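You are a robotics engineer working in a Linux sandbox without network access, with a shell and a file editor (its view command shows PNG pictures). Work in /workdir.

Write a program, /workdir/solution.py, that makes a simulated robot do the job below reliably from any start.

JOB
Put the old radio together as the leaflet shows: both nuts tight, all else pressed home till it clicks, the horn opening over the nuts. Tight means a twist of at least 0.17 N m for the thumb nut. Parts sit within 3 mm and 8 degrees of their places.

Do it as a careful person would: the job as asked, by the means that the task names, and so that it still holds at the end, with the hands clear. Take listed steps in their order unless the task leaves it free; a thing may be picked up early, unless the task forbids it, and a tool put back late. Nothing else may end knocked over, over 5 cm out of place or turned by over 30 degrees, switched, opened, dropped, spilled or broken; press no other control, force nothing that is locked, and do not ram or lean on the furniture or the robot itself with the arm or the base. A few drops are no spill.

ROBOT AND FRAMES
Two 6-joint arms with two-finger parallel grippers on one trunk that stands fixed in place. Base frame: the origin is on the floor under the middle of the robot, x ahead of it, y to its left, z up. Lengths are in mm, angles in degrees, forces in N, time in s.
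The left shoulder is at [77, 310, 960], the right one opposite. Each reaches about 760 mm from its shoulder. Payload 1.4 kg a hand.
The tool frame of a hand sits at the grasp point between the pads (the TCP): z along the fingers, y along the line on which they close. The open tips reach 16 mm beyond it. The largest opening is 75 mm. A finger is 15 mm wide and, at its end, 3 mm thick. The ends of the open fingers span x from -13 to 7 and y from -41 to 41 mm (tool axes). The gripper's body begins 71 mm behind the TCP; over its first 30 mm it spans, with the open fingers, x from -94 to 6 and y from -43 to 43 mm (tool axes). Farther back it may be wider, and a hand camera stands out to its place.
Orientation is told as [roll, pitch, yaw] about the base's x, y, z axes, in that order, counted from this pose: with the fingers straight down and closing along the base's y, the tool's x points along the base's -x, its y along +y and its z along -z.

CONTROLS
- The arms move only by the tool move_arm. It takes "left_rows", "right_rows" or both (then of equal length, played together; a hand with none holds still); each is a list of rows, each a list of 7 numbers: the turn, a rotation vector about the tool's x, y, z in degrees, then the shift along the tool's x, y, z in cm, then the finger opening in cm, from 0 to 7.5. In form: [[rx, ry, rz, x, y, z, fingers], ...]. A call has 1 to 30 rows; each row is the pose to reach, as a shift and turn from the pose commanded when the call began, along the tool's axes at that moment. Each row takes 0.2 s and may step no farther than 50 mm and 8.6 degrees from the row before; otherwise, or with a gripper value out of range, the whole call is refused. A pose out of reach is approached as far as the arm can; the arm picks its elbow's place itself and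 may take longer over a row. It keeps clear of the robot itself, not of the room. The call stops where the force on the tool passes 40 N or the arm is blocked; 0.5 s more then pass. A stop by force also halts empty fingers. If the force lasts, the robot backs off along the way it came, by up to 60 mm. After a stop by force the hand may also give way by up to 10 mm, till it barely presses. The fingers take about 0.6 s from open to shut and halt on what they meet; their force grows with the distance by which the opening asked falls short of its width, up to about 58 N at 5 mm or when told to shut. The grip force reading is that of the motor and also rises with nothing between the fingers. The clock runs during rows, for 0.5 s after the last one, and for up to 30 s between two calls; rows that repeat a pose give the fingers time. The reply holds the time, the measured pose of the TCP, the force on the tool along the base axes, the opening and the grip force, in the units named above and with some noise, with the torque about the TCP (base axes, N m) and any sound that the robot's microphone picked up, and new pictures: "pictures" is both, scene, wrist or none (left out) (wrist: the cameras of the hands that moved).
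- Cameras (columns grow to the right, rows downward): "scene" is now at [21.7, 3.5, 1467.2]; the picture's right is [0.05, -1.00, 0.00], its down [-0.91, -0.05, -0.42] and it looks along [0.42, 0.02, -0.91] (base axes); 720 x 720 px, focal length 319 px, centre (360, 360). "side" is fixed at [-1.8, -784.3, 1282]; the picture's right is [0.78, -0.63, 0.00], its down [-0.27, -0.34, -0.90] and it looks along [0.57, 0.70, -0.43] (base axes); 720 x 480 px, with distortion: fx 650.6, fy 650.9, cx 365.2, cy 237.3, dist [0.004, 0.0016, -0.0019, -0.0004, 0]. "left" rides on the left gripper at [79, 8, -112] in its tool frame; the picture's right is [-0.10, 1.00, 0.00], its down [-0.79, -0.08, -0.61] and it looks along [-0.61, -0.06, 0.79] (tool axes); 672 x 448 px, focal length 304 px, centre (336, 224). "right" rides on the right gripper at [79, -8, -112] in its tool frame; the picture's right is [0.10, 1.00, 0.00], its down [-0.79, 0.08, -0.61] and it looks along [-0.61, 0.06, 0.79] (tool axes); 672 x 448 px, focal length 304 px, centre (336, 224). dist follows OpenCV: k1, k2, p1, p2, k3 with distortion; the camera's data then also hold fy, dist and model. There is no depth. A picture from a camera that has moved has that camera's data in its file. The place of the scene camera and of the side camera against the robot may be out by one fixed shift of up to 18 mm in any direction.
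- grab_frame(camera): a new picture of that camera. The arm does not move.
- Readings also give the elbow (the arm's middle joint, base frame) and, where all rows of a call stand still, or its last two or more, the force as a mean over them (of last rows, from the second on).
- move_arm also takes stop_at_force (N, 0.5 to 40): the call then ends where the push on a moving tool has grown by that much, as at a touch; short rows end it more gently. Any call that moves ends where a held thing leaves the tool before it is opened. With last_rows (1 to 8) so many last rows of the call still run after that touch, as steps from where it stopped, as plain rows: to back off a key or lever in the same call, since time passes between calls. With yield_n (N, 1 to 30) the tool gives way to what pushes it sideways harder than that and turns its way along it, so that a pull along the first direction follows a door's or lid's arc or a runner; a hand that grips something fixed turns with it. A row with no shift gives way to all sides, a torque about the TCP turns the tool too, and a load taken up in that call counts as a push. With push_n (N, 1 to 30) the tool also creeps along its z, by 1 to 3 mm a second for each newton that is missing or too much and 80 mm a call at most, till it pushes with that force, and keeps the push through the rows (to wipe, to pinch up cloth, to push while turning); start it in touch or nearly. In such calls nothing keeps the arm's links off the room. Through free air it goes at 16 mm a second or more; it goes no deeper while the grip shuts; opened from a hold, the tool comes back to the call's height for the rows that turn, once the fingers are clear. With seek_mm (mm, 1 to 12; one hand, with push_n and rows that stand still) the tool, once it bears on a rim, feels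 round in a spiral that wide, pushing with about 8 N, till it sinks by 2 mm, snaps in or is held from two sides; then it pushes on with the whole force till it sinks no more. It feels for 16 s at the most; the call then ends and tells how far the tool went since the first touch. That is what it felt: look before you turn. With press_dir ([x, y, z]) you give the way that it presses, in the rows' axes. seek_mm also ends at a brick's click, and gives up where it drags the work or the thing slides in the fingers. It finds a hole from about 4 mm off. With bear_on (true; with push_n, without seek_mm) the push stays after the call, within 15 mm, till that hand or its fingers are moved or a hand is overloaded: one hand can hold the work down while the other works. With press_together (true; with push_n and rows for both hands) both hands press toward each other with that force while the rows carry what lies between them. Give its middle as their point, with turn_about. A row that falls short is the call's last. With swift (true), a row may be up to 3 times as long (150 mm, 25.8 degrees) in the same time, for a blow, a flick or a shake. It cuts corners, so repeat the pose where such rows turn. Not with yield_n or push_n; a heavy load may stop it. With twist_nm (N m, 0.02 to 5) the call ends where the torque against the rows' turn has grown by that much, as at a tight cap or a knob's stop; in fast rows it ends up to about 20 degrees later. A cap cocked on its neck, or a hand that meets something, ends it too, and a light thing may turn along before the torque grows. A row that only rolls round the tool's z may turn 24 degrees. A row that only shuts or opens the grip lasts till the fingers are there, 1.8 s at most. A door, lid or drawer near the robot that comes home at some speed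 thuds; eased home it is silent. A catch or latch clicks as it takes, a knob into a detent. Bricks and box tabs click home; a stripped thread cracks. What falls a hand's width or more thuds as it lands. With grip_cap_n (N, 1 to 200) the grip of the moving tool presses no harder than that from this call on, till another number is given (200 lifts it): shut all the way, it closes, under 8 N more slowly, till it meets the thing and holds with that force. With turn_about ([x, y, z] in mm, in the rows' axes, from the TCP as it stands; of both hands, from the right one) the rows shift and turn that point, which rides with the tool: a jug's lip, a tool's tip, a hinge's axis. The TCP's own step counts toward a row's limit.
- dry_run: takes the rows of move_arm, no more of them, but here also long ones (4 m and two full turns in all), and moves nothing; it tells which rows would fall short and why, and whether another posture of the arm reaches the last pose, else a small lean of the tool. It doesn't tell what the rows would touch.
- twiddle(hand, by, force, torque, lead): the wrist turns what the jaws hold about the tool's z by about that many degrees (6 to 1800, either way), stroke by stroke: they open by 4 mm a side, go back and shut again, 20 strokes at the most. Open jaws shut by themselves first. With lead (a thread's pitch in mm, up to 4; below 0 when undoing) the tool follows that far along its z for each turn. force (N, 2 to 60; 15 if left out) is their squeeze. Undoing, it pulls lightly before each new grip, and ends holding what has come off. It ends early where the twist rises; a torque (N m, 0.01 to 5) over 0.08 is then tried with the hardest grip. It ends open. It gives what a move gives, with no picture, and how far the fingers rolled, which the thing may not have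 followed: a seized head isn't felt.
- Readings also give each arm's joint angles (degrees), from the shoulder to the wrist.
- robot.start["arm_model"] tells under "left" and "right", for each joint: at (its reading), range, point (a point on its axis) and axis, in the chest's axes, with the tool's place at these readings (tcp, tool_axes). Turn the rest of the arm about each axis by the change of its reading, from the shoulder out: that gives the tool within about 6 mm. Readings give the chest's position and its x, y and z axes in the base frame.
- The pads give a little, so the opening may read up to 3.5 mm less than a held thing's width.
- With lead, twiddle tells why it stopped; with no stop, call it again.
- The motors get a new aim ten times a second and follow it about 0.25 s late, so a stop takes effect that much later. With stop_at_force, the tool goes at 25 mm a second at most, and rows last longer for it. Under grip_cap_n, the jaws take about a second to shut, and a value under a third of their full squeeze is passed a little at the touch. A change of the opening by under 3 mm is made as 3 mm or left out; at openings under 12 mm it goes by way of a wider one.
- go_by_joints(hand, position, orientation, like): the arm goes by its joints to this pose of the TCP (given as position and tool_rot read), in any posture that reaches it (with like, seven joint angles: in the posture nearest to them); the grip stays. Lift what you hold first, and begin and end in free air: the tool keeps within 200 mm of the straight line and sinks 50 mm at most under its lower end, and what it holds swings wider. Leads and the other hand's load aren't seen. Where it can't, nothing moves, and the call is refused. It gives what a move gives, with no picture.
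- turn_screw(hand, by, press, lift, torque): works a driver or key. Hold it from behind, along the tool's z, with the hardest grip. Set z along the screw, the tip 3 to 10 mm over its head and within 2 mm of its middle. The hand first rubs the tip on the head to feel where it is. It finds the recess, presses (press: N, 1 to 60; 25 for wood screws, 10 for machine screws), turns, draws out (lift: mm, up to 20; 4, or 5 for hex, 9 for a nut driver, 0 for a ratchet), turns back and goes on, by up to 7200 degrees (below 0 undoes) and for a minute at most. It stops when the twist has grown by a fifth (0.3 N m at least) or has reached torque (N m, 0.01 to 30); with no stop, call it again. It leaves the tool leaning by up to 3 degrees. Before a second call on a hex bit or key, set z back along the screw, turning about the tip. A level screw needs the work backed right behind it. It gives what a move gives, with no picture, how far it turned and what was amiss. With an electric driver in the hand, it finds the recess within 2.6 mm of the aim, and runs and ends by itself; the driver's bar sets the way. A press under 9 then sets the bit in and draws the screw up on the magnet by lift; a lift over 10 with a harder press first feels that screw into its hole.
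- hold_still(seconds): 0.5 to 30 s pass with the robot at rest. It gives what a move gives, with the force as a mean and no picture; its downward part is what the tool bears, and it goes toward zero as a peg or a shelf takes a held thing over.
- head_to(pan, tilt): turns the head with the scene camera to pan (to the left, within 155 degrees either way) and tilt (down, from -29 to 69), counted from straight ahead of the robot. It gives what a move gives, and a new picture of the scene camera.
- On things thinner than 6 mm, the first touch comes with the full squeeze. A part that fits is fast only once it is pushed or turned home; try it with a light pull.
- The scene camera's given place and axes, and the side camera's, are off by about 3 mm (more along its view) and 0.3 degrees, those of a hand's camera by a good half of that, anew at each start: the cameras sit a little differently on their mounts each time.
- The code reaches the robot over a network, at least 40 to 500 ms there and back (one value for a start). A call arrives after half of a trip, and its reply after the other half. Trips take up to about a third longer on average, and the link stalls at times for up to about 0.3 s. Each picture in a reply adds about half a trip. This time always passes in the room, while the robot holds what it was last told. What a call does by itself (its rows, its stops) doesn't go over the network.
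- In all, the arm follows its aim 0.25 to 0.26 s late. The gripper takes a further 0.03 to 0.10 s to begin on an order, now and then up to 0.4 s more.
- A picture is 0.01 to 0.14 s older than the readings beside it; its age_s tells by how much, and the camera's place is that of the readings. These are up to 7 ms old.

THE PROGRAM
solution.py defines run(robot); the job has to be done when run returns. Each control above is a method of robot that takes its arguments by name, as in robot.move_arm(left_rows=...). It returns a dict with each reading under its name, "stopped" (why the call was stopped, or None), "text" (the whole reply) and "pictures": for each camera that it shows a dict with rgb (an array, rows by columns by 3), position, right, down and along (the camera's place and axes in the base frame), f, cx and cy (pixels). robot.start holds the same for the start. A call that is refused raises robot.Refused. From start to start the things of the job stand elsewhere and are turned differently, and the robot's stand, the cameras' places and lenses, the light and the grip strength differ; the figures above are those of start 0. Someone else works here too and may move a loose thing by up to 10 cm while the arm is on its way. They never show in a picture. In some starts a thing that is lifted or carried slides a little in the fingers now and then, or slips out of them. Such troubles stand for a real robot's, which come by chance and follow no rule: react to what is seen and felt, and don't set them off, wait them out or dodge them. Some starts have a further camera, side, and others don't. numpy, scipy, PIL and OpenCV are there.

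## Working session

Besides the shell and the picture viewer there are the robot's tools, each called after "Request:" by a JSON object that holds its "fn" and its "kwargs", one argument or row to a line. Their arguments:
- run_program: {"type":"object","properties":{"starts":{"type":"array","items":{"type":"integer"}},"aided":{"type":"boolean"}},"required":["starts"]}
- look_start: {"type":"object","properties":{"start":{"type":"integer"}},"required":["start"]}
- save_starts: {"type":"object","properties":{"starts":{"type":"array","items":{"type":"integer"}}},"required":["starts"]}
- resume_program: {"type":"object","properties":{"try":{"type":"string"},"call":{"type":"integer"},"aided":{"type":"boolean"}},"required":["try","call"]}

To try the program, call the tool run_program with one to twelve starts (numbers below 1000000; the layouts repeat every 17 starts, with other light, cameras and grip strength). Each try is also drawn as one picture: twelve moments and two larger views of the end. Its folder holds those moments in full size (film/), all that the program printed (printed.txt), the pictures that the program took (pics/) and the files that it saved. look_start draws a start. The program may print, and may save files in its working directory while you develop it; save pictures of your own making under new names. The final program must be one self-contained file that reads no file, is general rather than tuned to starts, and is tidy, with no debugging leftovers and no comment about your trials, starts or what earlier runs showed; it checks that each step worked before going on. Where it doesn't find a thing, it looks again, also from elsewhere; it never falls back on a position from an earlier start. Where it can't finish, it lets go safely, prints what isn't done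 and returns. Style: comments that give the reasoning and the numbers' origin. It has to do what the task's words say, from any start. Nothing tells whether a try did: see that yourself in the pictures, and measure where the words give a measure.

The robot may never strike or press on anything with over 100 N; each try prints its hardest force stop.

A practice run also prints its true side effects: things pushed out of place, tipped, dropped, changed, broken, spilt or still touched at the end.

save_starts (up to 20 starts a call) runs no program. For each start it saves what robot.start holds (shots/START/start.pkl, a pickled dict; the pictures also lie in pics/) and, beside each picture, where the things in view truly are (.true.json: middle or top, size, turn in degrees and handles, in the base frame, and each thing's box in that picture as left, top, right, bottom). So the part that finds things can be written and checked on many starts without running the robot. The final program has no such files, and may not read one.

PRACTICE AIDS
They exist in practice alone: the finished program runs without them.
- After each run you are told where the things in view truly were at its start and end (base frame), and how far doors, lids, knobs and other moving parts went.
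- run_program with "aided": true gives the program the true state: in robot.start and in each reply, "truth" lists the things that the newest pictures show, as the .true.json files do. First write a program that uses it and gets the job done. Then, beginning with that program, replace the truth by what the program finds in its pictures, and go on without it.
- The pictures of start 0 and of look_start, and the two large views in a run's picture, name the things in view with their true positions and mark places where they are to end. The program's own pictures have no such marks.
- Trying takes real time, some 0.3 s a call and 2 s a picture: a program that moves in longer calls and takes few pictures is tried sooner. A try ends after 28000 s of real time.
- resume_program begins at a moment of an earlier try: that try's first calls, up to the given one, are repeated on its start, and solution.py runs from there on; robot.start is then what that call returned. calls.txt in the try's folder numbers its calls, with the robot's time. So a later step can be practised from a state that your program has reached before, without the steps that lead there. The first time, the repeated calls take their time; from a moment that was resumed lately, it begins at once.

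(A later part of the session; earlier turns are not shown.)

```bash
cd /workdir; cat src/c_vision.py src/d_arm.py
```

```text
# ---------------------------------------------------------------------------------------------
# Seeing. A shape is first matched by its colours, then fitted by its edges.
# ---------------------------------------------------------------------------------------------

# log(red / green), log(green / blue) and log(brightness), each less the table's, so that a
# camera's cast and the light drop out. Mean and spread of the pixels of each material.
PALETTE = [
    (WOOD, 0.8, (0.00, 0.00, -0.02), (0.02, 0.03, 0.10)),
    (WOOD, 0.2, (0.02, 0.01, -0.40), (0.03, 0.04, 0.22)),
    (BRASS, 0.5, (0.01, 0.30, -0.28), (0.05, 0.14, 0.22)),
    (BRASS, 0.2, (0.16, 0.62, -0.78), (0.07, 0.17, 0.18)),
    (BRASS, 0.3, (-0.07, 0.18, 0.08), (0.05, 0.14, 0.20)),
    (BLACK, 0.5, (0.00, 0.00, -1.15), (0.08, 0.15, 0.38)),
    (BLACK, 0.5, (-0.14, -0.25, -0.90), (0.05, 0.08, 0.32)),
    (CHROME, 0.6, (-0.17, -0.27, -0.36), (0.04, 0.06, 0.38)),
    (CHROME, 0.4, (-0.04, -0.07, -0.55), (0.05, 0.08, 0.24)),
    (RED, 1.0, (0.55, -0.19, -0.40), (0.16, 0.08, 0.25)),
    (GREEN, 1.0, (-0.54, -0.01, -0.55), (0.13, 0.07, 0.30)),
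    (BLUE, 1.0, (-0.41, -0.65, -0.45), (0.10, 0.11, 0.30)),
    (BROWN, 0.5, (0.10, -0.08, -0.58), (0.05, 0.07, 0.18)),
    (BROWN, 0.5, (0.13, 0.16, -1.00), (0.07, 0.12, 0.30)),
    (CREAM, 0.65, (-0.13, -0.14, 0.13), (0.04, 0.05, 0.20)),
    (CREAM, 0.35, (-0.05, -0.03, -0.40), (0.03, 0.04, 0.20)),
    (WHITE, 1.0, (-0.20, -0.31, 0.30), (0.03, 0.05, 0.14)),
    (PANEL, 1.0, (-0.15, -0.29, -0.82), (0.04, 0.06, 0.34)),
    (PINE, 1.0, (-0.02, -0.01, 0.09), (0.02, 0.03, 0.06)),
]
# Glossy things partly take on the look of what they mirror: material, look, share.
GLOSS = [(BROWN, CHROME, 0.12), (BROWN, CREAM, 0.12), (BLACK, CHROME, 0.15), (RED, BROWN, 0.15),
         (CHROME, WHITE, 0.1)]


class View:
    """A picture, the pose of its camera (x right, y down, z ahead) and which pixels count."""

    def __init__(self, picture, T=None):
        if T is None:
            axes = np.array([picture[k] for k in ("right", "down", "along")]).T
            T = rigid(pose(axes, picture["position"]))
        self.T, self.f = T, picture["f"]
        self.centre = np.array([picture["cx"], picture["cy"]]) - 0.5
        self.rgb = cv2.GaussianBlur(picture["rgb"].astype(np.float32), (0, 0), 0.6)
        self.free = np.pad(np.ones(np.array(self.rgb.shape[:2]) - 2, np.uint8), 1)
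        self.wood = self.tone = self.evidence = None
        # How sharply the picture changes along x and along y, and the product of both, against
        # the sharpest change nearby. A change of hue counts double, as shading hardly alters it.
        grey = self.rgb.mean(2, keepdims=True)
        hues = np.dstack([grey, 1.15 * (self.rgb - grey)])
        along_y, along_x = np.gradient(hues, axis=(0, 1)) / (cv2.blur(grey, (7, 7))[..., None] + 20)
        ridges = np.stack([(along_x ** 2).sum(2), (along_y ** 2).sum(2), (along_x * along_y).sum(2)])
        self.ridges = ridges / (cv2.dilate(ridges[0] + ridges[1], np.ones((5, 5))) + 0.035 ** 2)

    @property
    def eye(self):
        return self.T[:3, 3]

    def project(self, points):
        p = carry(inv(self.T), points)
        return p[..., :2] / np.maximum(p[..., 2:], 20) * self.f + self.centre, p[..., 2]

    def ray(self, pixels):
        flat = (np.asarray(pixels) - self.centre) / self.f
        return unit(np.concatenate([flat, np.ones(flat.shape[:-1] + (1,))], -1) @ self.T[:3, :3].T)

    def on_level(self, pixels, z):
        ray = self.ray(pixels)
        return self.eye + ray * (z - self.eye[2]) / np.minimum(ray[..., 2:], -1e-3)

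    def at(self, image, pixels):
        """The image's values at these pixels, zero outside of it."""
        u, v = np.round(pixels).astype(int).T
        inside = (u >= 0) & (v >= 0) & (u < image.shape[1]) & (v < image.shape[0])
        return (image[v * inside, u * inside].T * inside).T

    def hide_hull(self, points, margin):
        pixels, depth = self.project(points)
        if depth.max() > 20:
            hull = cv2.convexHull(np.round(np.clip(pixels, -5000, 5000)).astype(np.int32))
            cv2.fillConvexPoly(self.free, hull, 0)
            cv2.polylines(self.free, [hull], True, 0, 2 * margin + 1)

    def hide_balls(self, centres, radii):
        for pixel, depth, radius in zip(*self.project(centres), radii):
            if depth > 20:
                cv2.circle(self.free, tuple(map(int, pixel)), int(radius * self.f / depth) + 2, 0, -1)

    def covered(self, shape, points, margin, before=np.inf):
        """The pixels that a thing's points cover, up to the depth `before`, with a margin in mm."""
        pixels, depth = self.project(points)
        some = (depth > 20) & (depth < before) & (self.at(self.free + 1, pixels) > 0)
        covered = np.zeros_like(self.free)
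        if some.any():
            covered[tuple(np.round(pixels[some]).astype(int).T[::-1])] = 1
            scale = self.f / max(np.median(depth[some]), 60)
            size = 2 * int(round((margin + 0.5 * shape.fine) * scale)) + 1
            covered = cv2.dilate(covered, np.ones((size, size)))
        return covered > 0

    def hide(self, shape, points, margin, before=np.inf):
        self.free[self.covered(shape, points, margin, before)] = 0

    def read_colours(self, table_points, wood=None, usual=True):
        """Weighs for each pixel and material how much better it fits than the picture's mix.

        Only the `usual` pixels are asked for that mix and for the table's colour. That colour is
        read at `table_points`; where too few of them show, `wood` stands for it.
        """
        r, g, b = np.log(self.rgb + 8).transpose(2, 0, 1)
        tone = np.dstack([r - g, g - b, np.log(self.rgb.mean(2) + 8)])
        (pixels, depth), usual = self.project(table_points), self.free * usual > 0
        seen = self.at(tone, pixels[(depth > 20) & self.at(usual, pixels)])
        if len(seen) >= 60 or wood is None:
            # Shadows and most things are darker than the table.
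            wood = np.median(seen[seen[:, 2] >= np.percentile(seen[:, 2], 35)], 0)
        self.wood, self.tone = wood, tone - wood
        fits = np.zeros((PINE + 1,) + self.free.shape, np.float32)
        for colour, share, mean, spread in PALETTE:
            off = (((self.tone - np.float32(mean)) / np.float32(spread)) ** 2).sum(2)
            # Student's t with five degrees of freedom forgives glints and mixed pixels.
            fits[colour] += (1 + off / 5) ** -4 * float(share / np.prod(spread))
        for colour, look, share in GLOSS:
            fits[colour] += share * fits[look]
        fits += 0.05
        some = fits[:, ::4, ::4][:, usual[::4, ::4]]
        mix = np.maximum((some / some.sum(0)).sum(1) / (some.shape[1] + 1), 0.04)
        self.evidence = np.log(0.15 + 0.85 * fits / np.tensordot(mix / mix.sum(), fits, 1))

    def cover(self, shape, T, step):
        """The pixels, `step` apart, that the shape covers, the material at each and its point."""
        rays = unit(shape.points - carry(inv(T), self.eye))
        facing = (rays * shape.normals).sum(1)
        front, points = np.flatnonzero(facing < 0), carry(T, shape.points)
        pixels, depth = self.project(points[front])
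        order = np.argsort(depth)
        cells = np.round(pixels[order] / step).astype(int)
        first = np.unique(cells @ [1, 100000], return_index=True)[1]
        # Where chrome mirrors what lies below it, its colour tells nothing.
        mirrored = (rays - 2 * facing[:, None] * shape.normals) @ T[2, :3]
        first = first[((shape.colours != CHROME) | (mirrored > -0.04))[front[order[first]]]]
        return cells[first] * step, shape.colours[front[order[first]]], points[front[order[first]]]

    def match(self, shape, poses, reach, grain=None):
        """The best of the poses, each also slid in the picture by up to `reach` mm.

        Gives the pose, the slide in pixels, the sum of the evidence and the agreeing share.
        """
        middle = carry(poses[0], shape.middle)
        scale = self.f / max(self.project(middle)[1], 60)
        step = int(max(1, round(scale * (grain or shape.radius / 20))))
        n = int(np.ceil(reach * scale / step))
        covers = [self.cover(shape, T, step) for T in poses]
        pixels = np.vstack([c[0] for c in covers])
        size = np.array(self.free.shape[::-1])
        low = np.clip(pixels.min(0), -n * step, size) - n * step
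        high = np.clip(pixels.max(0), 0, size + n * step) + n * step
        u, v = [np.arange(a, max(b, a + 2 * n * step) + 1, step) for a, b in zip(low, high)]
        inside = np.outer((v >= 0) & (v < size[1]), (u >= 0) & (u < size[0]))
        rows, columns = np.ix_(np.clip(v, 0, size[1] - 1), np.clip(u, 0, size[0] - 1))
        evidence = self.evidence[:, rows, columns] * (self.free[rows, columns] * inside)
        windows = sliding_window_view(evidence, (2 * n + 1, 2 * n + 1), (1, 2))
        # Of equally good slides the shortest is wanted.
        slides = np.stack(np.meshgrid(*[np.arange(-n, n + 1)] * 2), -1)
        toll = 0.02 * np.linalg.norm(slides, axis=2)
        best = (poses[0], np.zeros(2), -np.inf, 0.0)
        for T, (pixels, colours, _) in zip(poses, covers):
            cells = (pixels - low) // step - n
            some = ((cells >= 0) & (cells < windows.shape[2:0:-1])).all(1)
            each = windows[colours[some], cells[some, 1], cells[some, 0]]
            sums = each.sum(0) - toll
            k = np.unravel_index(sums.argmax(), sums.shape)
            if sums[k] * step ** 2 > best[2]:
                each = each[:, k[0], k[1]]
                share = (each > 0).sum() / max((each != 0).sum(), 0.4 * len(pixels))
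                best = (T, slides[k] * step, sums[k] * step ** 2, share)
        return best

    def slid(self, shape, T, slide, how):
        """The pose moved by `slide` pixels: on its "level", "across" the view, or "swung"."""
        middle = carry(T, shape.middle)
        pixel = self.project(middle)[0]
        if how == "level":
            return shift(self.on_level(pixel + slide, middle[2]) - self.on_level(pixel, middle[2])) @ T
        swung = swing(self.ray(pixel), self.ray(pixel + slide), self.eye)
        return swung @ T if how == "swung" else shift(carry(swung, middle) - middle) @ T

    def weigh(self, shape, T, moves):
        """How well colours and edges bear out the shape after each of these small moves from T."""
        scale = self.f / max(self.project(carry(T, shape.middle))[1], 60)
        step = max(1, scale * shape.radius / 16, 1.5 * scale * shape.fine)
        _, colours, inside = self.cover(shape, T, step)
        outline, normals = shape.edges(carry(inv(T), self.eye))
        nx, ny = unit((normals @ T[:3, :3].T @ self.T[:3, :3])[:, :2]).T

        def spots(points):
            p = (inv(self.T) @ moves)[:, :3] @ np.r_[points.T, np.ones((1, len(points)))]
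            u, v = (p[:, :2] / np.maximum(p[:, 2:], 20) * self.f).transpose(1, 0, 2)
            u, v = [np.clip(a + c + 0.5, 0, size - 1).astype(int)
                    for a, c, size in zip((u, v), self.centre, self.free.shape[::-1])]
            return v, u, self.free[v, u]

        v, u, free = spots(inside)
        colour = (self.evidence[colours, v, u] * free).sum(1) * (step / scale) ** 2
        v, u, free = spots(carry(T, outline))
        xx, yy, xy = self.ridges[:, v, u]
        across = xx * nx ** 2 + yy * ny ** 2 + 2 * xy * nx * ny
        edge = (np.maximum(3 * across - 2 * (xx + yy), 0) * free).sum(1) * 2 * shape.fine
        # 25 square mm of colour or 3 mm of edge count as one piece of evidence.
        return colour / 25 + edge / 3

    def hunt(self, shape, T, frame, spread, others=()):
        """The pose near T that this view and any others bear out best, and its score; `spread`
        as in fit().

        Moves are drawn at random, each lot round the best tenth of the last.
        """
        random, spread = np.random.default_rng(0), np.array(spread, float)
        sixes, now = random.normal(0, 1.3, (900, 6)), pose()
        for lot in range(7):
            moves = frame @ shift(sixes[:, 3:] * spread[3:]) @ turn(sixes[:, :3] * spread[:3]) @ inv(frame)
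            scores = sum(view.weigh(shape, now @ T, moves @ inv(now)) for view in (self, *others))
            scores -= 0.5 * (sixes ** 2).sum(1)
            order = np.argsort(-scores)
            best, now = sixes[order[:30]], moves[order[0]]
            mixes = random.normal(0, 1.25 / np.sqrt(30), (270, 30))
            sixes = np.vstack([best, best[:8].mean(0) + mixes @ (best - best.mean(0))])
        return now @ T, scores.max()

    def fit(self, shape, T, frame, spread, widths, known=0):
        """Moves the pose till the shape's edges lie on the picture's.

        spread: how unsure the pose is about (degrees) and along (mm) the axes of `frame`.
        known:  the weight matrix of another picture that the pose has been fitted to already.
        widths: how far off, in pixels, an edge is sought in each round.
        Gives the pose, the share of the visible edge that was found, and the weight matrix that
        the picture lends to these six moves.
        """
        total, prior = np.zeros(6), np.diag(1 / np.array(spread, float) ** 2) + known
        for width in widths:
            points, normals = shape.edges(carry(inv(T), self.eye))
            points, normals = carry(T, points), normals @ T[:3, :3].T
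            pixels, depth = self.project(points)
            seen = (depth > 40) & (self.at(self.free, pixels) > 0)
            if seen.sum() < 12:
                return T, 0.0, np.zeros((6, 6))
            points, normals, pixels, depth = points[seen], normals[seen], pixels[seen], depth[seen]
            across = (normals @ self.T[:3, :3])[:, :2]
            steps = np.arange(-3 * width - 0.5, 3 * width + 0.6, 0.5)
            # Nearer than the fingertips, the shape's own errors outgrow a pixel.
            coarse = np.maximum(140 / depth, 1)
            probes = pixels[:, None] + steps[:, None] * (unit(across) * coarse[:, None])[:, None]
            rgb = cv2.remap(self.rgb, probes.astype(np.float32), None, cv2.INTER_LINEAR,
                            borderMode=cv2.BORDER_REPLICATE)
            change = rgb[:, 2:] - rgb[:, :-2]
            grey = change.mean(2, keepdims=True)
            # A change of hue counts double, as shading and glints hardly alter it.
            sharp = grey[..., 0] ** 2 + 4 * ((change - grey) ** 2).mean(2)
            sharp /= (rgb.mean((1, 2))[:, None] + 20) ** 2
            pull = (sharp / (sharp.max(1, keepdims=True) + 0.03 ** 2)) ** 2
            pull *= np.exp(-0.5 * (steps[1:-1] / width) ** 2)
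            off, found = (pull @ steps[1:-1]) / (pull.sum(1) + 1e-9), pull.max(1)
            slopes = normals * (self.f / depth / np.linalg.norm(across, axis=1))[:, None]
            slopes = slopes @ frame[:3, :3]
            slopes = np.c_[np.radians(np.cross(carry(inv(frame), points), slopes)), slopes]
            # Errors along an edge go together, so all points count as 40 at most, each good to
            # 0.3 px in the picture and to 0.2 mm in the shape.
            weights = found * min(1, 40 / (found.sum() + 1e-9)) / (0.3 ** 2 + (0.2 * self.f / depth) ** 2)
            weight = slopes.T @ (slopes * weights[:, None])
            move = np.linalg.solve(weight + prior, slopes.T @ (weights * off * coarse) - prior @ total)
            total += move
            T = rigid(frame @ shift(move[3:]) @ turn(move[:3]) @ inv(frame) @ T)
        # A few points of edge fit anywhere.
        return T, np.sum((found > 0.4) & (np.abs(off) < 0.7)) / max(len(off), 30), weight


# ---------------------------------------------------------------------------------------------
# The arms. Joints: swing, shoulder, elbow, wrist pitch, wrist yaw, roll. The lengths and
# ranges are those of robot.start["arm_model"].
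# ---------------------------------------------------------------------------------------------

UPPER_ARM, FOREARM, WRIST, HAND = 264.0, np.array([245.0, 0, 60]), 74.0, np.array([44, 0, 166.3])
FINGERS_DOWN = np.diag([-1.0, 1, -1, 1])
STRETCHED = np.degrees(np.arctan2(FOREARM[2], FOREARM[0]))
# Besides the ranges: the elbow grows sluggish within 12 degrees of straight, and near a wrist
# yaw of 90 the pitch and the roll fall into one line.
JOINTS_LOW = np.array([-100, -86, STRETCHED + 12, -88, -78, -118])
JOINTS_HIGH = np.array([100, 116, 170, 88, 78, 118])
# How far each joint's friction lets the command stand off before it follows, in degrees.
JOINT_PLAY = np.array([0.05, 0.18, 0.18, 0.2, 0.24, 0.18])
# The joints as springs, in N m per degree, from the lag behind the command under a known push.
STIFFNESS = np.radians([400, 400, 380, 11.5, 11.5, 11.5])


class Setback(Exception):
    """A step went wrong in a way that another try may mend."""


def about(axis, degrees):
    """turn() for one of the three axes, quick on large stacks."""
    i, j = (axis + 1) % 3, (axis + 2) % 3
    T = np.zeros(np.shape(degrees) + (4, 4))
    T[..., axis, axis] = T[..., 3, 3] = 1
    T[..., i, i] = T[..., j, j] = np.cos(np.radians(degrees))
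    T[..., j, i] = np.sin(np.radians(degrees))
    T[..., i, j] = -T[..., j, i]
    return T


def finger_section(z):
    """A finger is a wedge: its extent along the tool's x, and its thickness, at this z."""
    return -1 - 0.85 * (16 - z), 7.0, np.interp(z, [-49, -18, 16], [25, 6, 3])


def hand_balls():
    """Balls that fill the shut hand and its camera: x, y, z in the tool's frame, the radius,
    and the share of the opening by which each moves along y."""
    balls = []
    for z in (14.5, 11, 7, 2, -4, -11, -18, -27, -38, -50, -62):
        back, front, thick = finger_section(z)
        r = thick / 2
        for x in spaced(back + r, front - r, max(4, (16 - z) / 3)):
            balls += [(x, side * r, z, r, side / 2) for side in (-1, 1)]
    balls += [(-88, side * 12, -64, 12, side / 2) for side in (-1, 1)]
    balls += [(x, y, -83, 19, 0) for x, y in grid((-76, -54, -32, -10), (-25, 0, 25))]
    balls += [(x, y, z, 9, 0) for x, y, z in grid((-87, 1), (-36, 36), (-72, -94))]
    balls += [(-44, 0, -120, 38, 0), (-44, 0, -166, 50, 0), (10, 0, -130, 14, 0),
              (35, 0, -128, 14, 0), (60, 0, -125, 16, 0), (85, 0, -120, 29, 0)]
    return np.array(balls, float)


HAND_BALLS = hand_balls()


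def hand_at(gap):
    return HAND_BALLS[:, :3] + np.multiply.outer(gap, np.outer(HAND_BALLS[:, 4], Y))


def hand_hulls(gap):
    """Convex pieces, in the tool's frame, of what the hand hides from its own camera."""
    def section(z, side):
        back, front, thick = finger_section(z)
        return grid((back, front), side * (gap / 2 + np.array([0, thick])), [z])

    return [grid((-94, 8), (-45, 45), (-66, -110))] + [
        np.vstack([section(z, side) for z in zs])
        for side in (-1, 1) for zs in ((16, -18), (-18, -49, -71))]


class Arm:
    """One arm. Joint angles are as the motors read them; tool poses are the calibrated ones."""

    def __init__(self, robot, name):
        self.robot, self.name, self.side = robot, name, 1 if name == "left" else -1
        self.base = np.array([60, 300 * self.side, 960.0])
        self.parked = np.array([55 * self.side, 0, 90, 80, 0, 0.0])
        self.reply, self.gap = robot.start, 75.0
        # The joint angles last aimed at, and the command that was given for them.
        self.aim = self.command = self.q
        # Where the camera is meant to sit, from the task's figures.
        s = self.side
        axes = np.array([[-0.098 * s, 0.9952, 0], [-0.7868, -0.0773 * s, -0.6124],
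                         [-0.6094, -0.0603 * s, 0.7906]]).T
        self.mount = rigid(pose(axes, (79, 7.7 * s, -112.3)))
        # Calibrated: joint offsets (6), the base's shift, the camera's shift and its turn.
        self.errors = np.zeros(15)
        # The table's colour in this camera; the thing in the hand, its pose in the tool as it was
        # taken or has slid to, and that pose as last seen.
        self.wood = self.held = self.anchor = self.grip = None
        # The poses of part and tool when it was taken, and the sounds since they were last asked.
        self.taken, self.heard = None, ""

    def links(self, q, errors=None):
        """The frames of the elbow, the wrist's pitch joint and the tool."""
        errors = self.errors if errors is None else errors
        q = np.moveaxis(q + errors[:6], -1, 0)
        elbow = (shift(self.base + errors[6:9]) @ about(2, q[0]) @ shift(20 * X) @ about(1, q[1])
                 @ shift(UPPER_ARM * Z) @ about(1, q[2] - 90))
        wrist = elbow @ shift(FOREARM) @ about(1, q[3] - 90)
        return elbow, wrist, (wrist @ shift(-WRIST * Z) @ about(0, q[4]) @ FINGERS_DOWN
                              @ about(2, q[5]) @ shift(HAND))

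    def tool(self, q=None, errors=None):
        return self.links(self.q if q is None else q, errors)[2]

    def camera(self, q, errors=None):
        errors = self.errors if errors is None else errors
        return self.tool(q, errors) @ shift(errors[9:12]) @ self.mount @ turn(errors[12:])

    def joints(self, T, errors=None):
        """The joint angles for tool poses; the elbow comes out near 0 for those out of reach."""
        errors = self.errors if errors is None else errors
        centre, x, z = carry(T, -HAND) - self.base - errors[6:9], T[..., :3, 0], T[..., :3, 2]
        swung = np.arctan2(centre[..., 1], centre[..., 0])
        out = np.stack([np.cos(swung), np.sin(swung), 0 * swung], -1)
        left = np.cross(Z, out)
        yaw = (z * left).sum(-1)
        along = unit(z - left * yaw[..., None])
        ahead = (along * out).sum(-1)
        r, h = (centre * out).sum(-1) - 20 - WRIST * ahead, centre[..., 2] - WRIST * along[..., 2]
        fore = np.linalg.norm(FOREARM)
        cos = (r * r + h * h - UPPER_ARM ** 2 - fore ** 2) / (2 * UPPER_ARM * fore)
        bend = np.arccos(np.clip(cos, -1, 1))
        shoulder = np.arctan2(r, h) - np.arctan2(fore * np.sin(bend), UPPER_ARM + fore * np.cos(bend))
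        elbow = bend + np.radians(STRETCHED)
        pitch = np.arctan2(-along[..., 2], ahead) - shoulder - elbow + np.pi / 2
        x0 = np.cross(left, along)
        roll = np.arctan2((x * np.cross(z, x0)).sum(-1), (x * x0).sum(-1))
        return np.degrees(np.stack([swung, shoulder, elbow * (cos < 1), pitch,
                                    np.arcsin(np.clip(yaw, -1, 1)), roll], -1)) - errors[:6]

    def slack(self, q):
        """Degrees left to the nearest end of a range, as the joint reads and as it stands."""
        off = self.errors[:6]
        return np.minimum(q + np.minimum(off, 0) - JOINTS_LOW,
                          JOINTS_HIGH - q - np.maximum(off, 0)).min(-1)

    def balls(self, q, gap, loaded=False):
        """Centres and radii of balls round hand, wrist, forearm and, if loaded, the held part."""
        elbow, wrist, tool = self.links(q)
        groups = [(carry(tool, hand_at(gap)), HAND_BALLS[:, 3]),
                  (carry(wrist, [(0, 0, 0), (45, 0, -30), (50, 0, -74)]), [55, 38, 38]),
                  (carry(elbow, [(110, 0, 60), (175, 0, 60)]), [48, 48])]
        if loaded:
            points = carry(self.grip, self.held.kind.shape.sparse)
            groups.append((carry(tool, points), np.ones(len(points))))
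        return np.concatenate([g[0] for g in groups], -2), np.concatenate([g[1] for g in groups])

    @property
    def q(self):
        """The joints' readings, by way of the tool's pose, which is given more finely."""
        rot = Rotation.from_euler("xyz", self.reply[self.name + "_tool_rot"], degrees=True)
        read = pose(rot.as_matrix(), self.reply[self.name + "_position"]) @ FINGERS_DOWN
        return self.joints(read, np.zeros(15))

    @property
    def opening(self):
        return self.reply[self.name + "_finger_gap"]

    @property
    def torque(self):
        return np.array(self.reply[self.name + "_wrist_torque"])

    @property
    def away(self):
        return np.abs(self.q - self.parked).max() < 3

    @property
    def part(self):
        """The held part's pose."""
        return self.tool() @ self.grip

    @property
    def loaded(self):
        """No grip is narrower than 11 mm, and the pads give by 3.5 mm at most."""
        return self.held is not None and self.opening > 6

    def play(self, commands, gaps=None, **options):
        """Gives the joints these commands, a row each. Tells whether the call ran through."""
        read = self.tool(np.vstack([self.command, commands]), np.zeros(15))
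        moves = inv(read[0]) @ read[1:]
        gaps = np.clip(np.broadcast_to(self.gap if gaps is None else gaps, len(moves)), 0, 75)
        rows = np.c_[turn_of(moves), moves[:, :3, 3] / 10, gaps / 10]
        try:
            self.reply = self.robot.move_arm(**{self.name + "_rows": rows.tolist()}, **options)
        except self.robot.Refused as refusal:
            self.aim = self.q
            raise Setback(f"a move was refused ({refusal})")
        self.gap, self.command = gaps[-1], commands[-1]
        self.heard += str(self.reply.get("heard", ""))
        # A stop, or a row out of reach, makes the measured pose the commanded one.
        if self.reply["stopped"] or "is now the measured" in self.reply["text"]:
            self.aim = self.command = self.q
        return not self.reply["stopped"]

    def led(self, path):
        """The commands that take the joints along a path: each leads its joint by its play."""
        lead, leads = np.clip(self.command - self.aim, -JOINT_PLAY, JOINT_PLAY), []
        for step in np.diff(np.vstack([self.aim, path]), axis=0):
            lead = np.clip(lead + 6 * step, -JOINT_PLAY, JOINT_PLAY)
            leads.append(lead)
        return path + leads

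    def follow(self, path, free=True, **options):
        """Goes through these joint angles, a row each; `free` if it ends touching nothing."""
        # After a push the command may be more than a row away from where the joints stand.
        rows = int(self.effort(np.array([self.command, path[0]]))[0]) + 1
        path = np.vstack([np.linspace(self.command, path[0], rows + 1)[1:], path[1:]])
        for first in range(0, len(path), 30):
            some = path[first:first + 30]
            commands, self.aim = self.led(some), some[-1]
            if not self.play(commands, **options):
                return False
        if free:
            # What is still missing is sag. Booking the command as if it had been meant for where
            # the arm has got to makes up for that from here on.
            self.aim, self.command = self.q, self.command + self.q - self.aim
        return True

    def effort(self, path):
        """Each step in rows. One may take 50 mm and 8.6 degrees, less some room for the lead."""
        tools = self.tool(path)
        return np.max([np.linalg.norm(np.diff(tools[:, :3, 3], axis=0), axis=1) / 44,
                       np.linalg.norm(turn_of(inv(tools[:-1]) @ tools[1:]), axis=1) / 7.2,
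                       np.abs(np.diff(path, axis=0)).max(1) / 8], 0)

    def paced(self, path, speed):
        """Rows along a closely sampled path that ease in and out, at a share of the top speed."""
        done = np.r_[0, np.cumsum(self.effort(path) / speed + 1e-9)]
        steps = np.r_[0.5, np.ones(max(0, int(np.ceil(done[-1] - 1.3)))), 0.6, 0.2, 0]
        marks = np.cumsum(steps) / steps.sum() * done[-1]
        return np.array([np.interp(marks, done, column) for column in path.T]).T

    def travel(self, path, speed=1.0, **options):
        return self.follow(self.paced(np.vstack([self.command, path]), speed), **options)

    def reaching(self, tools):
        """The joint angles for a row of tool poses that starts nearby."""
        path = self.joints(tools)
        # The soft ends of the ranges lie some degrees inside the real ones.
        if self.slack(path).min() < min(-3, self.slack(self.q) - 1):
            raise Setback("the way is out of reach")
        return path

    def straight(self, *poses, speed=0.3, **options):
        ends = (self.tool(),) + poses
        tools = np.concatenate([line(A, B, 4, 2) for A, B in zip(ends, poses)])
        return self.travel(self.reaching(tools), speed, **options)

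    def wound(self, q, force, point=(0, 0, 0)):
        """The command that pushes with this force (N, a vector) while the joints stand at q.

        A plain move downward would fold the soft wrist and shove the part sideways. So each joint
        is wound up by just the torque that the force, through `point` of the tool, asks of it.
        """
        tools = self.tool(q[..., None, :] + np.vstack([np.zeros(6), 0.01 * np.eye(6)]))
        work = carry(tools, point) @ force / 1000
        return q + (work[..., 1:] - work[..., :1]) / np.radians(0.01) / STIFFNESS

    @property
    def thrust(self):
        """The way to push: down, or toward the horn's plug, as the horn would swivel otherwise."""
        return unit(self.part[:3, 3] - self.tool()[:3, 3]) if self.held.kind is HORN else -Z

    def bear(self, T, force):
        """Aims the held part at the pose T nearby and pushes it down."""
        self.aim = self.joints(T @ inv(self.grip))
        wound = np.clip(self.wound(self.aim, force * self.thrust, self.grip[:3, 3]),
                        JOINTS_LOW - (0, 0, 8, 0, 0, 0), JOINTS_HIGH)
        return self.play(self.paced(np.linspace(self.command, wound, 10), 0.5))

    def couple(self, force):
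        """The torque on the held part beyond that of this push. Readings are good to 0.15 N m."""
        lever = (self.part[:3, 3] - self.tool()[:3, 3]) / 1000
        torque = self.torque + np.cross(lever, force * self.thrust)
        return torque - np.clip(torque, -0.15, 0.15)

    def fingers(self, gap, **options):
        self.play(np.tile(self.command, (2, 1)), gap, **options)

    def picture(self):
        return self.robot.grab_frame(camera=self.name)["pictures"][self.name]
```

```bash
cd /workdir; cat src/e_bench.py
```

```text
# ---------------------------------------------------------------------------------------------
# What is known of the table and all on it, and how the cameras keep that up to date.
# ---------------------------------------------------------------------------------------------

class Thing:
    """T: its pose while it lies loose and is not lost. place: its pose in the cabinet.

    known:    where it was last laid down or seen from close by.
    mistakes: points at which the head camera took something else for it.
    lost:     where it fell from the fingers, till it has been set right again.
    turned:   for a nut, by how many degrees it has gone down its thread.
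    """

    def __init__(self, kind):
        self.kind = kind
        self.T = self.place = self.known = self.lost = None
        self.mistakes, self.turned = [], 0

    @property
    def middle(self):
        return carry(self.T, self.kind.shape.middle)


def clash(shape, T, other, at):
    """Whether two things would share so much room that one of them must be a mistake."""
    return max(shape.sunk(other, inv(T) @ at), other.sunk(shape, inv(at) @ T)) > 0.2


def ranked(fits):
    return sorted(fits, key=lambda fit: -fit[0])


def best_of(fits):
    return ranked(fits)[0]


def sight_lines(marks, eyes):
    shares = np.linspace(0.04, 0.85, 24)[:, None]
    return (1 - shares) * marks[..., None, :] + shares * eyes[:, None, None]


def levelled(T):
    return swing(T[:3, 2], Z, T[:3, 3]) @ T


class Bench:
    def __init__(self):
        self.things = [Thing(kind) for kind in PARTS + [HOLDER]]
        self.cabinet = self.table = self.wall = self.rim = None
        # The head camera's error, its picture from before anything fell, and what is new since.
        self.head_error, self.before, self.news = pose(), None, []

    def pose_of(self, thing):
        return thing.T if thing.place is None else self.cabinet @ thing.place

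    def standing(self, skip=None, sure=False):
        """The shape and pose of all that is about, or only of what was seen from close by."""
        return [(CABINET, self.cabinet)] + [
            (thing.kind.shape, self.pose_of(thing)) for thing in self.things
            if thing is not skip and self.pose_of(thing) is not None
            and (not sure or thing.place is not None or thing.T is thing.known)]

    def neighbours(self, thing, within):
        """The loose things that lie within about so many mm of this one, the nearest first."""
        def apart(other):
            points = carry(inv(thing.T) @ other.T, other.kind.shape.sparse)
            return thing.kind.shape.quick_distance(points).min()

        others = [other for other in self.things if other is not thing and other.T is not None]
        return sorted([other for other in others if apart(other) < within], key=apart)

    def clearance(self, centres, radii, skip=None, table_grace=0):
        """The least room, up to 30 mm, that each set of balls has."""
        points = centres.reshape(-1, 3)
        radii = np.broadcast_to(radii, centres.shape[:-1]).ravel()
        x, z = points[:, 0], points[:, 2] - self.table
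        # The leaflet leans back by 16 degrees; the robot's own stand ends at about x = 130.
        near = np.minimum.reduce([z + table_grace, 0.96 * (self.wall + 0.28 * z - x),
                                  np.maximum(x - 140, points[:, 2] - 1050)]) - radii
        low = np.flatnonzero(z - radii < 280)
        points, radii = points[low], radii[low]
        # A thing may well still be where it was, though the head camera no longer makes it out.
        doubts = [(thing.kind.shape, thing.known) for thing in self.things
                  if thing is not skip and thing.known is not None and thing.known is not thing.T]
        for shape, T in self.standing(skip) + doubts:
            ends = carry(T, grid(*zip(shape.low, shape.high)))
            close = np.arange(len(low))
            for k in (1, 0, 2):
                off = np.abs(points[close, k] - ends[:, k].mean()) - np.ptp(ends[:, k]) / 2
                close = close[off < radii[close] + 30]
            if len(close):
                room = shape.quick_distance(carry(inv(T), points[close])) - radii[close]
                near[low[close]] = np.minimum(near[low[close]], room)
        return np.minimum(near.reshape(centres.shape[:-1]).min(-1), 30)

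    def hidden(self, marks, eyes, skip=None):
        """For each eye and each of its marks, whether something stands in the line of sight."""
        return self.clearance(sight_lines(marks, eyes), 0, skip, table_grace=99) < 1

    def inland(self, points):
        """How far the points lie inside the table's rim."""
        return -(points[..., :2] @ self.rim[:, :2].T + self.rim[:, 2]).max(-1)

    def bare_table(self, eye):
        """Points of the table that nothing should hide from `eye`."""
        points = grid(range(200, int(self.wall), 12), range(-700, 700, 12), [self.table])
        points = points[self.inland(points) > 15]
        rising = (eye - points) / np.maximum(eye[2] - points[:, 2:], 1)
        rays = points[:, None] + np.array([5, 30, 60])[:, None] * rising[:, None]
        return points[self.clearance(rays, 0, table_grace=99) > 10]

    def grounds(self, view):
        """Which pixels look onto the table, and which onto the panel."""
        pixels = np.stack(np.meshgrid(*map(np.arange, view.free.shape[::-1])), -1)
        below = view.on_level(pixels, self.table)
        on_panel = carry(inv(self.cabinet), view.on_level(pixels, self.cabinet[2, 3]))
        on_panel = (np.abs(on_panel[..., :2]) < (84, 174)).all(-1) & (view.eye[2] > self.cabinet[2, 3])
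        return (self.inland(below) > 0) & (below[..., 0] < self.wall - 5) & ~on_panel, on_panel

    @staticmethod
    def mute_greys(view, on_table, on_panel):
        """Floor, leaflet and panel are grey like some of the parts: there only hues count."""
        view.evidence = view.evidence.copy()
        grey = on_panel & (view.tone[..., 2] < -0.3) | ~on_table & ~on_panel
        for colour in (BLACK, CHROME, CREAM, BROWN, PINE):
            view.evidence[colour][grey] = np.minimum(view.evidence[colour][grey], 0)

    # ----- The head camera sees the whole table, to some 3 mm.

    def first_sight(self, picture):
        """Finds the cabinet, and from it the table. Tells whether that worked."""
        view = View(picture)
        ahead = np.array([520, 0, 800])
        view.read_colours(grid(range(330, 650, 15), range(-450, 450, 15), [740]))
        T, slide = view.match(CABINET, shift(ahead) @ turn(Z, np.arange(0, 360, 6)), 260, 8)[:2]
        T = view.slid(CABINET, T, slide, "level")
        T, slide = view.match(CABINET, T @ turn(Z, grid((0, 180), range(-4, 5, 2)).sum(1)), 15, 2.5)[:2]
        T = view.slid(CABINET, T, slide, "level")
        T, found, _ = view.fit(CABINET, T, T, (0.3, 0.3, 2, 10, 10, 20), [2] * 4 + [1] * 5)
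        TRACE("first sight", found)
        if found < 0.5:
            return False
        # The cabinet stands level, which takes the tilt out of the camera's given pose.
        self.cabinet, self.head_error = levelled(T), levelled(T) @ inv(T)
        self.table = self.cabinet[2, 3] - PANEL_HEIGHT
        # The leaflets stand behind the cabinet, so 40 mm behind it all is out of bounds.
        self.wall = self.cabinet[0, 3] + CABINET.high[0] + 40
        view.T = self.head_error @ view.T
        points = grid(range(100, 1000, 5), range(-1000, 1000, 5), [self.table])
        wood = view.at(view.evidence[WOOD], view.project(points)[0]).reshape(180, -1) > -0.5
        patches = ndimage.label(ndimage.binary_opening(wood, iterations=2))[0].ravel()
        # A row of parts may cut the wood in two, so all patches near the cabinet belong to it.
        near = patches[CABINET.distance(carry(inv(self.cabinet), points)) < 120]
        self.rim = ConvexHull(points[np.isin(patches, near[near > 0]), :2]).equations
        return True

    def survey(self, picture):
        """Finds the cabinet and all loose things anew."""
        view = View(picture)
        view.T = self.head_error @ view.T
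        view.read_colours(self.bare_table(view.eye))
        T, slide = view.match(CABINET, self.cabinet @ turn(Z, np.arange(-24, 25, 3)), 130, 4)[:2]
        T = view.slid(CABINET, T, slide, "level")
        T, found, _ = view.fit(CABINET, T, T, (0.01, 0.01, 2, 5, 5, 0.01), [2, 2, 1.5, 1, 1])
        # The arms are calibrated on the cabinet's first pose, so only a real move counts.
        moved = carry(T, CABINET.sparse) - carry(self.cabinet, CABINET.sparse)
        if found > 0.45 and np.abs(moved).max() > 3:
            self.cabinet = T
        self.find_things(view, [thing for thing in self.things if thing.place is None])
        if all(thing.lost is None for thing in self.things):
            self.before = view.rgb
        self.news = self.changes(view)

    def changes(self, view):
        """Points where something has turned up that no known thing accounts for.

        A fallen part may show none of its colours, as when its brass mirrors the dark panel.
        """
        on_table, on_panel = self.grounds(view)
        change = np.abs(view.rgb - self.before).max(2) > 8 + 0.08 * self.before.max(2)
        change &= on_panel | on_table & (view.evidence[WOOD] < -0.5)
        for shape, T in self.standing()[1:]:
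            change &= ~view.covered(shape, carry(T, shape.points), 5)
        blobs, count = ndimage.label(ndimage.binary_dilation(change, iterations=4))
        points = []
        for pixels in (np.argwhere(change & (blobs == k + 1)) for k in range(count)):
            if len(pixels) >= 12:
                level = self.table + PANEL_HEIGHT * np.median(on_panel[tuple(pixels.T)]).round()
                points.append(view.on_level(pixels.mean(0)[::-1], level + 8) - 8 * Z)
        return points

    def find_things(self, view, things):
        """Looks for these things all over the table and the panel."""
        view.hide(CABINET, carry(self.cabinet, CABINET.points[CABINET.colours != PANEL]), 2)
        for thing in self.things:
            if thing not in things and self.pose_of(thing) is not None:
                view.hide(thing.kind.shape, carry(self.pose_of(thing), thing.kind.shape.points), 3)
        on_table, on_panel = self.grounds(view)
        view.read_colours(self.bare_table(view.eye), view.wood, on_table)
        self.mute_greys(view, on_table, on_panel)
        levels = np.where(on_panel, self.cabinet[2, 3], np.where(on_table, self.table, np.nan))
        # Large things of a plain colour first: a nut would fit into the brass of any of them.
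        order = [HORN, GREEN_COIL, BLUE_COIL, RED_VALVE, GOLD_VALVE, LINK, SILVER_VALVE, BROWN_KNOB,
                 CREAM_KNOB, NUT, HOLDER]
        # What still lies where it did comes before all that, so that no twin is taken for it.
        sought = [thing for thing in things if not self.stayed(view, thing)]
        for thing in things:
            if thing in sought:
                thing.T = None
            else:
                view.hide(thing.kind.shape, carry(thing.T, thing.kind.shape.points), 0)
        for thing in sorted(sought, key=lambda thing: order.index(thing.kind)):
            thing.T = self.search(view, thing, levels)
            if thing.T is not None:
                view.hide(thing.kind.shape, carry(thing.T, thing.kind.shape.points), 0)

    @staticmethod
    def stayed(view, thing):
        if thing.T is None:
            return False
        _, slide, _, share = view.match(thing.kind.shape, [thing.T], 6)
        if share > 0.55 and np.abs(slide).max() > 2:
            thing.T = view.slid(thing.kind.shape, thing.T, slide, "level")
        return share > 0.55

    def search(self, view, thing, levels):
        """The pose of the best match for a thing, or None."""
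        kind, shape = thing.kind, thing.kind.shape
        signs = np.maximum(view.evidence[kind.colour], 0) * view.free * np.isfinite(levels)
        signs = cv2.GaussianBlur(signs, (0, 0), 3)
        peaks = np.argwhere((signs == ndimage.maximum_filter(signs, 17)) & (signs > 0.1))
        peaks = peaks[np.argsort(-signs[tuple(peaks.T)])]
        mark = shape.points[shape.colours == kind.colour].mean(0)
        matches = []
        peaks = [peak for peak in peaks if np.isfinite(levels[tuple(peak)])]
        for v, u in peaks[:16 // len(kind.rests)]:
            for k, rest in enumerate(kind.rests):
                poses = kind.lying(levels[v, u] * Z, 15, [rest])
                poses = shift([view.on_level((u, v), p[2]) - p for p in carry(poses, mark)]) @ poses
                for some in np.array_split(poses, len(poses) // 7 + 1):
                    T, slide, score, _ = view.match(shape, some, 25 + shape.radius / 4)
                    odds = 1 if k < kind.usual else 0.6
                    matches.append((score * odds, view.slid(shape, T, slide, "level"), odds))
        best, tried = (0, None), []
        for _, T, odds in ranked(matches):
            ends = carry(T, [shape.middle, shape.middle + 20 * Z])
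            if (len(tried) == 7 or any(np.abs(ends - other).max() < 6 for other in tried)
                    or any(np.abs(ends[0] - point).max() < 20 for point in thing.mistakes)):
                continue
            tried.append(ends)
            T, slide, score, share = view.match(shape, self.turned(kind, T, range(-9, 10, 3)), 5)
            T = view.slid(shape, T, slide, "level")
            T, found, _ = view.fit(shape, T, shift(carry(T, shape.middle)), (0.01, 0.01, 2, 2, 2, 0.01),
                                   (1, 1, 0.8))
            score *= (0.2 + found) * odds
            if share > 0.4 and score > best[0]:
                if not any(clash(shape, T, *other) for other in self.standing()[1:]):
                    best = (score, T)
        return best[1]

    @staticmethod
    def turned(kind, T, degrees):
        if kind.round and abs(T[2, 2]) > 0.99:
            return T[None]
        return turn(Z, np.array(degrees), carry(T, kind.shape.middle)) @ T

    # ----- The hand cameras see to some tenths of a mm.

    def look(self, arm):
        """A view of the hand's camera, without the fingers."""
        view = View(arm.picture(), arm.camera(arm.q))
        for hull in hand_hulls(arm.opening):
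            view.hide_hull(carry(arm.tool(), hull), 2)
        view.read_colours(self.bare_table(view.eye), arm.wood, self.without(view, arm).free)
        arm.wood = view.wood
        TRACE("look", self, arm)
        return view

    def without(self, view, arm, shape=None, T=None):
        """The view less what the arm holds, and less all that may hide some of `shape` at T."""
        view = copy.copy(view)
        view.free = view.free.copy()
        if arm.held and arm.held.kind.shape is not shape:
            held = arm.held.kind.shape
            view.hide(held, carry(arm.part, held.points), 2)
        if shape:
            middle, points = carry(T, shape.middle), carry(T, shape.points)
            # What is lower than this hides too little of it to matter.
            lowest, depth = min(middle[2] - 4, points[:, 2].min() + 12), view.project(middle)[1]
            if shape is CABINET:
                lowest, depth = T[2, 3] + 1, np.inf
            elif self.level(middle) > self.table:
                # What is in its socket does not show.
                view.hide(shape, points[points[:, 2] < self.cabinet[2, 3] - 3], 0)
            for other, at in self.standing():
                if other is not shape or np.linalg.norm(at[:3, 3] - T[:3, 3]) > 1:
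                    points = carry(at, other.points)
                    if other is CABINET:
                        # Its near wall lies behind what leans on it; only the far ones tell.
                        points = points[((points - view.eye) @ at[:3, :3] * other.normals).sum(1) > 0]
                    view.hide(other, points[points[:, 2] > lowest], 1.5, depth)
        return view

    def only_for(self, view, arm, thing, T):
        """The view with just those pixels and colours left that tell of a thing near T."""
        shape = thing.kind.shape
        view = self.without(view, arm, shape, T)
        self.mute_greys(view, *self.grounds(view))
        # Brass that faces the camera squarely glares white.
        glare = view.tone[..., 2] > 0.25
        view.evidence[BRASS][glare] = np.maximum(view.evidence[BRASS][glare], 0)
        for other, at in self.standing(thing, sure=True):
            # A colour tells nothing where it would show without the thing, as at its own socket.
            for colour in np.intersect1d(other.colours, shape.colours):
                behind = view.covered(other, carry(at, other.points[other.colours == colour]), 2)
                view.evidence[colour][behind] = np.minimum(view.evidence[colour][behind], 0)
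        return view

    def find_cabinet(self, view, arm, degrees):
        """The cabinet's pose as a hand sees it whose camera may point so many degrees wrong.

        Gives also the share of its edges found and the fit's weight, in the camera's axes.
        """
        view, T = self.without(view, arm, CABINET, self.cabinet), self.cabinet
        for spread, reach, grain in [(degrees, 20, 5), (degrees / 4, 8, 2.5)][int(degrees < 1):]:
            turns = turn(grid(*[(-spread, 0, spread)] * 3) @ view.T[:3, :3].T, 1, view.eye)
            T = view.slid(CABINET, *view.match(CABINET, turns @ T, reach + 3 * spread, grain)[:2], "swung")
        return view.fit(CABINET, T, view.T, [degrees] * 3 + [4 * degrees] * 3,
                        (4, 4, 3, 3, 2, 2, 1.5, 1.5, 1, 1, 0.8, 0.8))

    def find_socket(self, view, arm, at):
        """The cabinet's pose as seen close by, true above all at its point `at`; or None."""
        clear = self.without(view, arm, CABINET, self.cabinet)

        def settled(T):
            T, found, _ = clear.fit(CABINET, T, T @ shift(at), (0.4, 0.4, 1, 3, 3, 2),
                                    (3, 3, 2, 2, 1.5, 1, 1, 0.8))
            return found, T

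        # The arm is good to 5 mm, and a ring's inner edge is only that far from its outer one.
        fits = [settled(self.cabinet)]
        if fits[0][0] < 0.86:
            fits += [settled(T) for T in shift(grid(*[(-2.5, 2.5)] * 3)) @ self.cabinet]
        for reach in (8, 25):
            if best_of(fits)[0] < 0.6:
                turns = turn(Z, np.linspace(-reach, reach, 9) / 4, carry(self.cabinet, at))
                T, slide = clear.match(CABINET, turns @ self.cabinet, reach, 2)[:2]
                fits.append(settled(clear.slid(CABINET, T, slide, "level")))
        found, T = best_of(fits)
        TRACE("socket", clear, CABINET, T, found)
        return T if found > 0.5 else None

    def find_loose(self, view, arm, thing, thorough):
        """Finds how a thing lies that is known to some 20 mm. Tells whether it was found.

        Unless `thorough`, the pose that it was thought to have is good enough if it fits well.
        """
        kind, shape, view = thing.kind, thing.kind.shape, self.only_for(view, arm, thing, thing.T)

        def settled(T, spread, odds=1.0):
            T, score = view.hunt(shape, T, shift(carry(T, shape.middle)), spread)
            T, found, _ = view.fit(shape, T, shift(carry(T, shape.middle)),
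                                   np.minimum(spread, (1, 1, 1, 0.7, 0.7, 0.7)), (1, 1, 0.8))
            # What would be mostly hidden can be imagined anywhere.
            shown = view.at(view.free, view.project(carry(T, shape.sparse))[0]).mean()
            odds *= self.odds(thing, T) * np.interp(shown, (0.3, 0.6), (0, 1))
            TRACE("loose", view, shape, T, found, score, odds)
            return max(score, 0) * (0.3 + found) * odds, found, T

        def guesses(rests, step):
            """For each rest and each sixth of a turn the pose whose colours match best."""
            middle, matches = carry(best_of(fits)[2], shape.middle), []
            for rest in rests:
                poses = kind.lying([*middle[:2], self.level(middle)], step, [rest])
                for some in np.array_split(poses, max(len(poses) * step // 60, 1)):
                    T, slide, score, _ = view.match(shape, some, 25)
                    T = view.slid(shape, T, slide, "level")
                    matches.append((score * self.odds(thing, T), T))
            return [T for _, T in ranked(matches)]

        # The head camera is good to 6 mm.
        fits = [settled(thing.T, (0.3, 0.3, 6, 6, 6, 0.3))]
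        if thorough or fits[0][1] < 0.75:
            for k, rest in enumerate(kind.rests):
                usual = k < kind.usual or thing.lost is not None
                for T in guesses([rest], 10)[:6 if usual and thorough else 2]:
                    fits.append(settled(T, (0.3, 0.3, 5, 4, 4, 0.3), 0.9 if usual else 0.75))
        if best_of(fits)[1] < 0.85:
            # It may lie with an end on a neighbour.
            fits += [settled(T, (8, 8, 4, 4, 4, 5), 0.8) for _, _, T in ranked(fits)[:4 if thorough else 1]]
        if thorough and best_of(fits)[1] < kind.least + 0.15:
            for T in guesses(kind.leans, 20)[:12:2]:
                fits.append(settled(settled(T, (12, 12, 10, 5, 5, 6))[2], (4, 4, 4, 2, 2, 4), 0.7))
        score, found, T = best_of(fits)
        if found < kind.least or score < 12:
            return False
        thing.T = thing.known = T
        return True

    def odds(self, thing, T):
        """How likely a pose is by the room that it would share with what is known to be there."""
        odds, seats = 1.0, [self.cabinet @ seat for kind, seat in zip(PARTS, SEATS) if kind is thing.kind]
        if T[2, 2] > 0.97 and any(np.linalg.norm((T - seat)[:3, 3]) < 10 for seat in seats):
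            return odds
        for other, at in self.standing(thing, sure=True):
            depth = -other.quick_distance(carry(inv(at) @ T, thing.kind.shape.sparse)).min()
            odds *= np.interp(depth, (4, 8), (1, 0 if other is CABINET else 0.5))
        return odds

    def confirm(self, view, arm, thing):
        """Corrects the pose of a thing that has been seen from close by. Tells whether it fits."""
        shape, view = thing.kind.shape, self.only_for(view, arm, thing, thing.T)
        frame, fits = shift(thing.middle), []
        # Two views of a hand's camera agree within 2 mm, but a lean hardly shows from above.
        for spread in (None, (0.3, 0.3, 1.5, 2, 2, 1.5), (4, 4, 3, 3, 3, 3)):
            if fits and best_of(fits)[1] > 0.8:
                break
            T = view.hunt(shape, thing.T, frame, spread)[0] if spread else thing.T
            T, found, _ = view.fit(shape, T, frame, (0.5, 0.5, 1, 1.5, 1.5, 1.5),
                                   (1, 1, 0.8) if spread else (3, 3, 2, 2, 1.5, 1, 1, 0.8))
            TRACE("loose", view, shape, T, found)
            fits.append((found - 0.03 * len(fits) ** 2, found, T))
        _, found, T = best_of(fits)
        if found > thing.kind.least:
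            thing.T = thing.known = T
        return found > thing.kind.least

    def level(self, point):
        """The height of what lies under a point: the panel or the table."""
        over = (np.abs(carry(inv(self.cabinet), point)[:2]) < (80, 170)).all()
        return self.table + PANEL_HEIGHT * over

    def find_held(self, view, arm):
        """Corrects the held part's pose in the hand. Gives the share of its edges found."""
        shape, tool = arm.held.kind.shape, arm.tool()
        view = self.only_for(view, arm, arm.held, arm.part)
        pinch = tool @ shift(5 * Z)

        def settled(T, spread):
            T, found, _ = view.fit(shape, T, pinch, spread, (2, 1.5, 1, 1, 0.8))
            score = view.weigh(shape, T, pose()[None])[0]
            TRACE("held", view, shape, T, found, score)
            return score, found, T

        score, found, T = settled(tool @ arm.anchor, (1, 1.5, 1, 1, 0.5, 1))
        if found < 0.8:
            # Between flat pads it can only slide along them or swivel about the closing line.
            slid = settled(view.hunt(shape, T, pinch, (2, 10, 2, 4, 0.7, 4))[0], [0.7] * 6)
            if slid[0] > score + 0.1 * abs(score) + 2 and slid[1] > found + 0.08:
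                _, found, T = slid
                TRACE("slid", inv(tool @ arm.anchor) @ T)
                arm.anchor = inv(tool) @ T
        arm.grip = inv(tool) @ T
        return found

    def find_horn(self, views, arm):
        """The held horn's pose from views that the other hand took of it and of its socket."""
        shape, T, pinch = HORN.shape, arm.part, arm.tool()
        for view in views:
            # What is in the socket already does not show.
            points = carry(T, shape.points)
            view.hide(shape, points[points[:, 2] < self.cabinet[2, 3] + 1], 1)
            self.mute_greys(view, *self.grounds(view))
        for spread in ((3, 4, 3, 2.5, 2.5, 2.5), [1] * 6):
            T = views[0].hunt(shape, T, pinch, spread, views[1:])[0]
        shares, weight = [], 0
        for view in views * 2:
            T, found, weight = view.fit(shape, T, T, (2, 2, 2, 4, 4, 4), (1.5, 1, 1), weight)
            shares.append(found)
        for view in views:
            TRACE("horn", view, shape, T, min(shares[-2:]))
        # The whole shape gives its lean, but where the plug is only the plug itself may tell.
        weight = 0
        for view in views:
            view.free &= view.covered(shape, carry(T, shape.points[shape.points[:, 2] < 40]), 4)
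        for view in views * 2:
            T, found, weight = view.fit(shape, T, T, (0.01, 0.01, 0.01, 2, 2, 2), (1.5, 1, 0.8), weight)
            shares.append(found)
        for view in views:
            TRACE("horn", view, shape, T, min(shares[-2:]))
        return T if np.mean(shares[-2:]) > 0.4 else None
```

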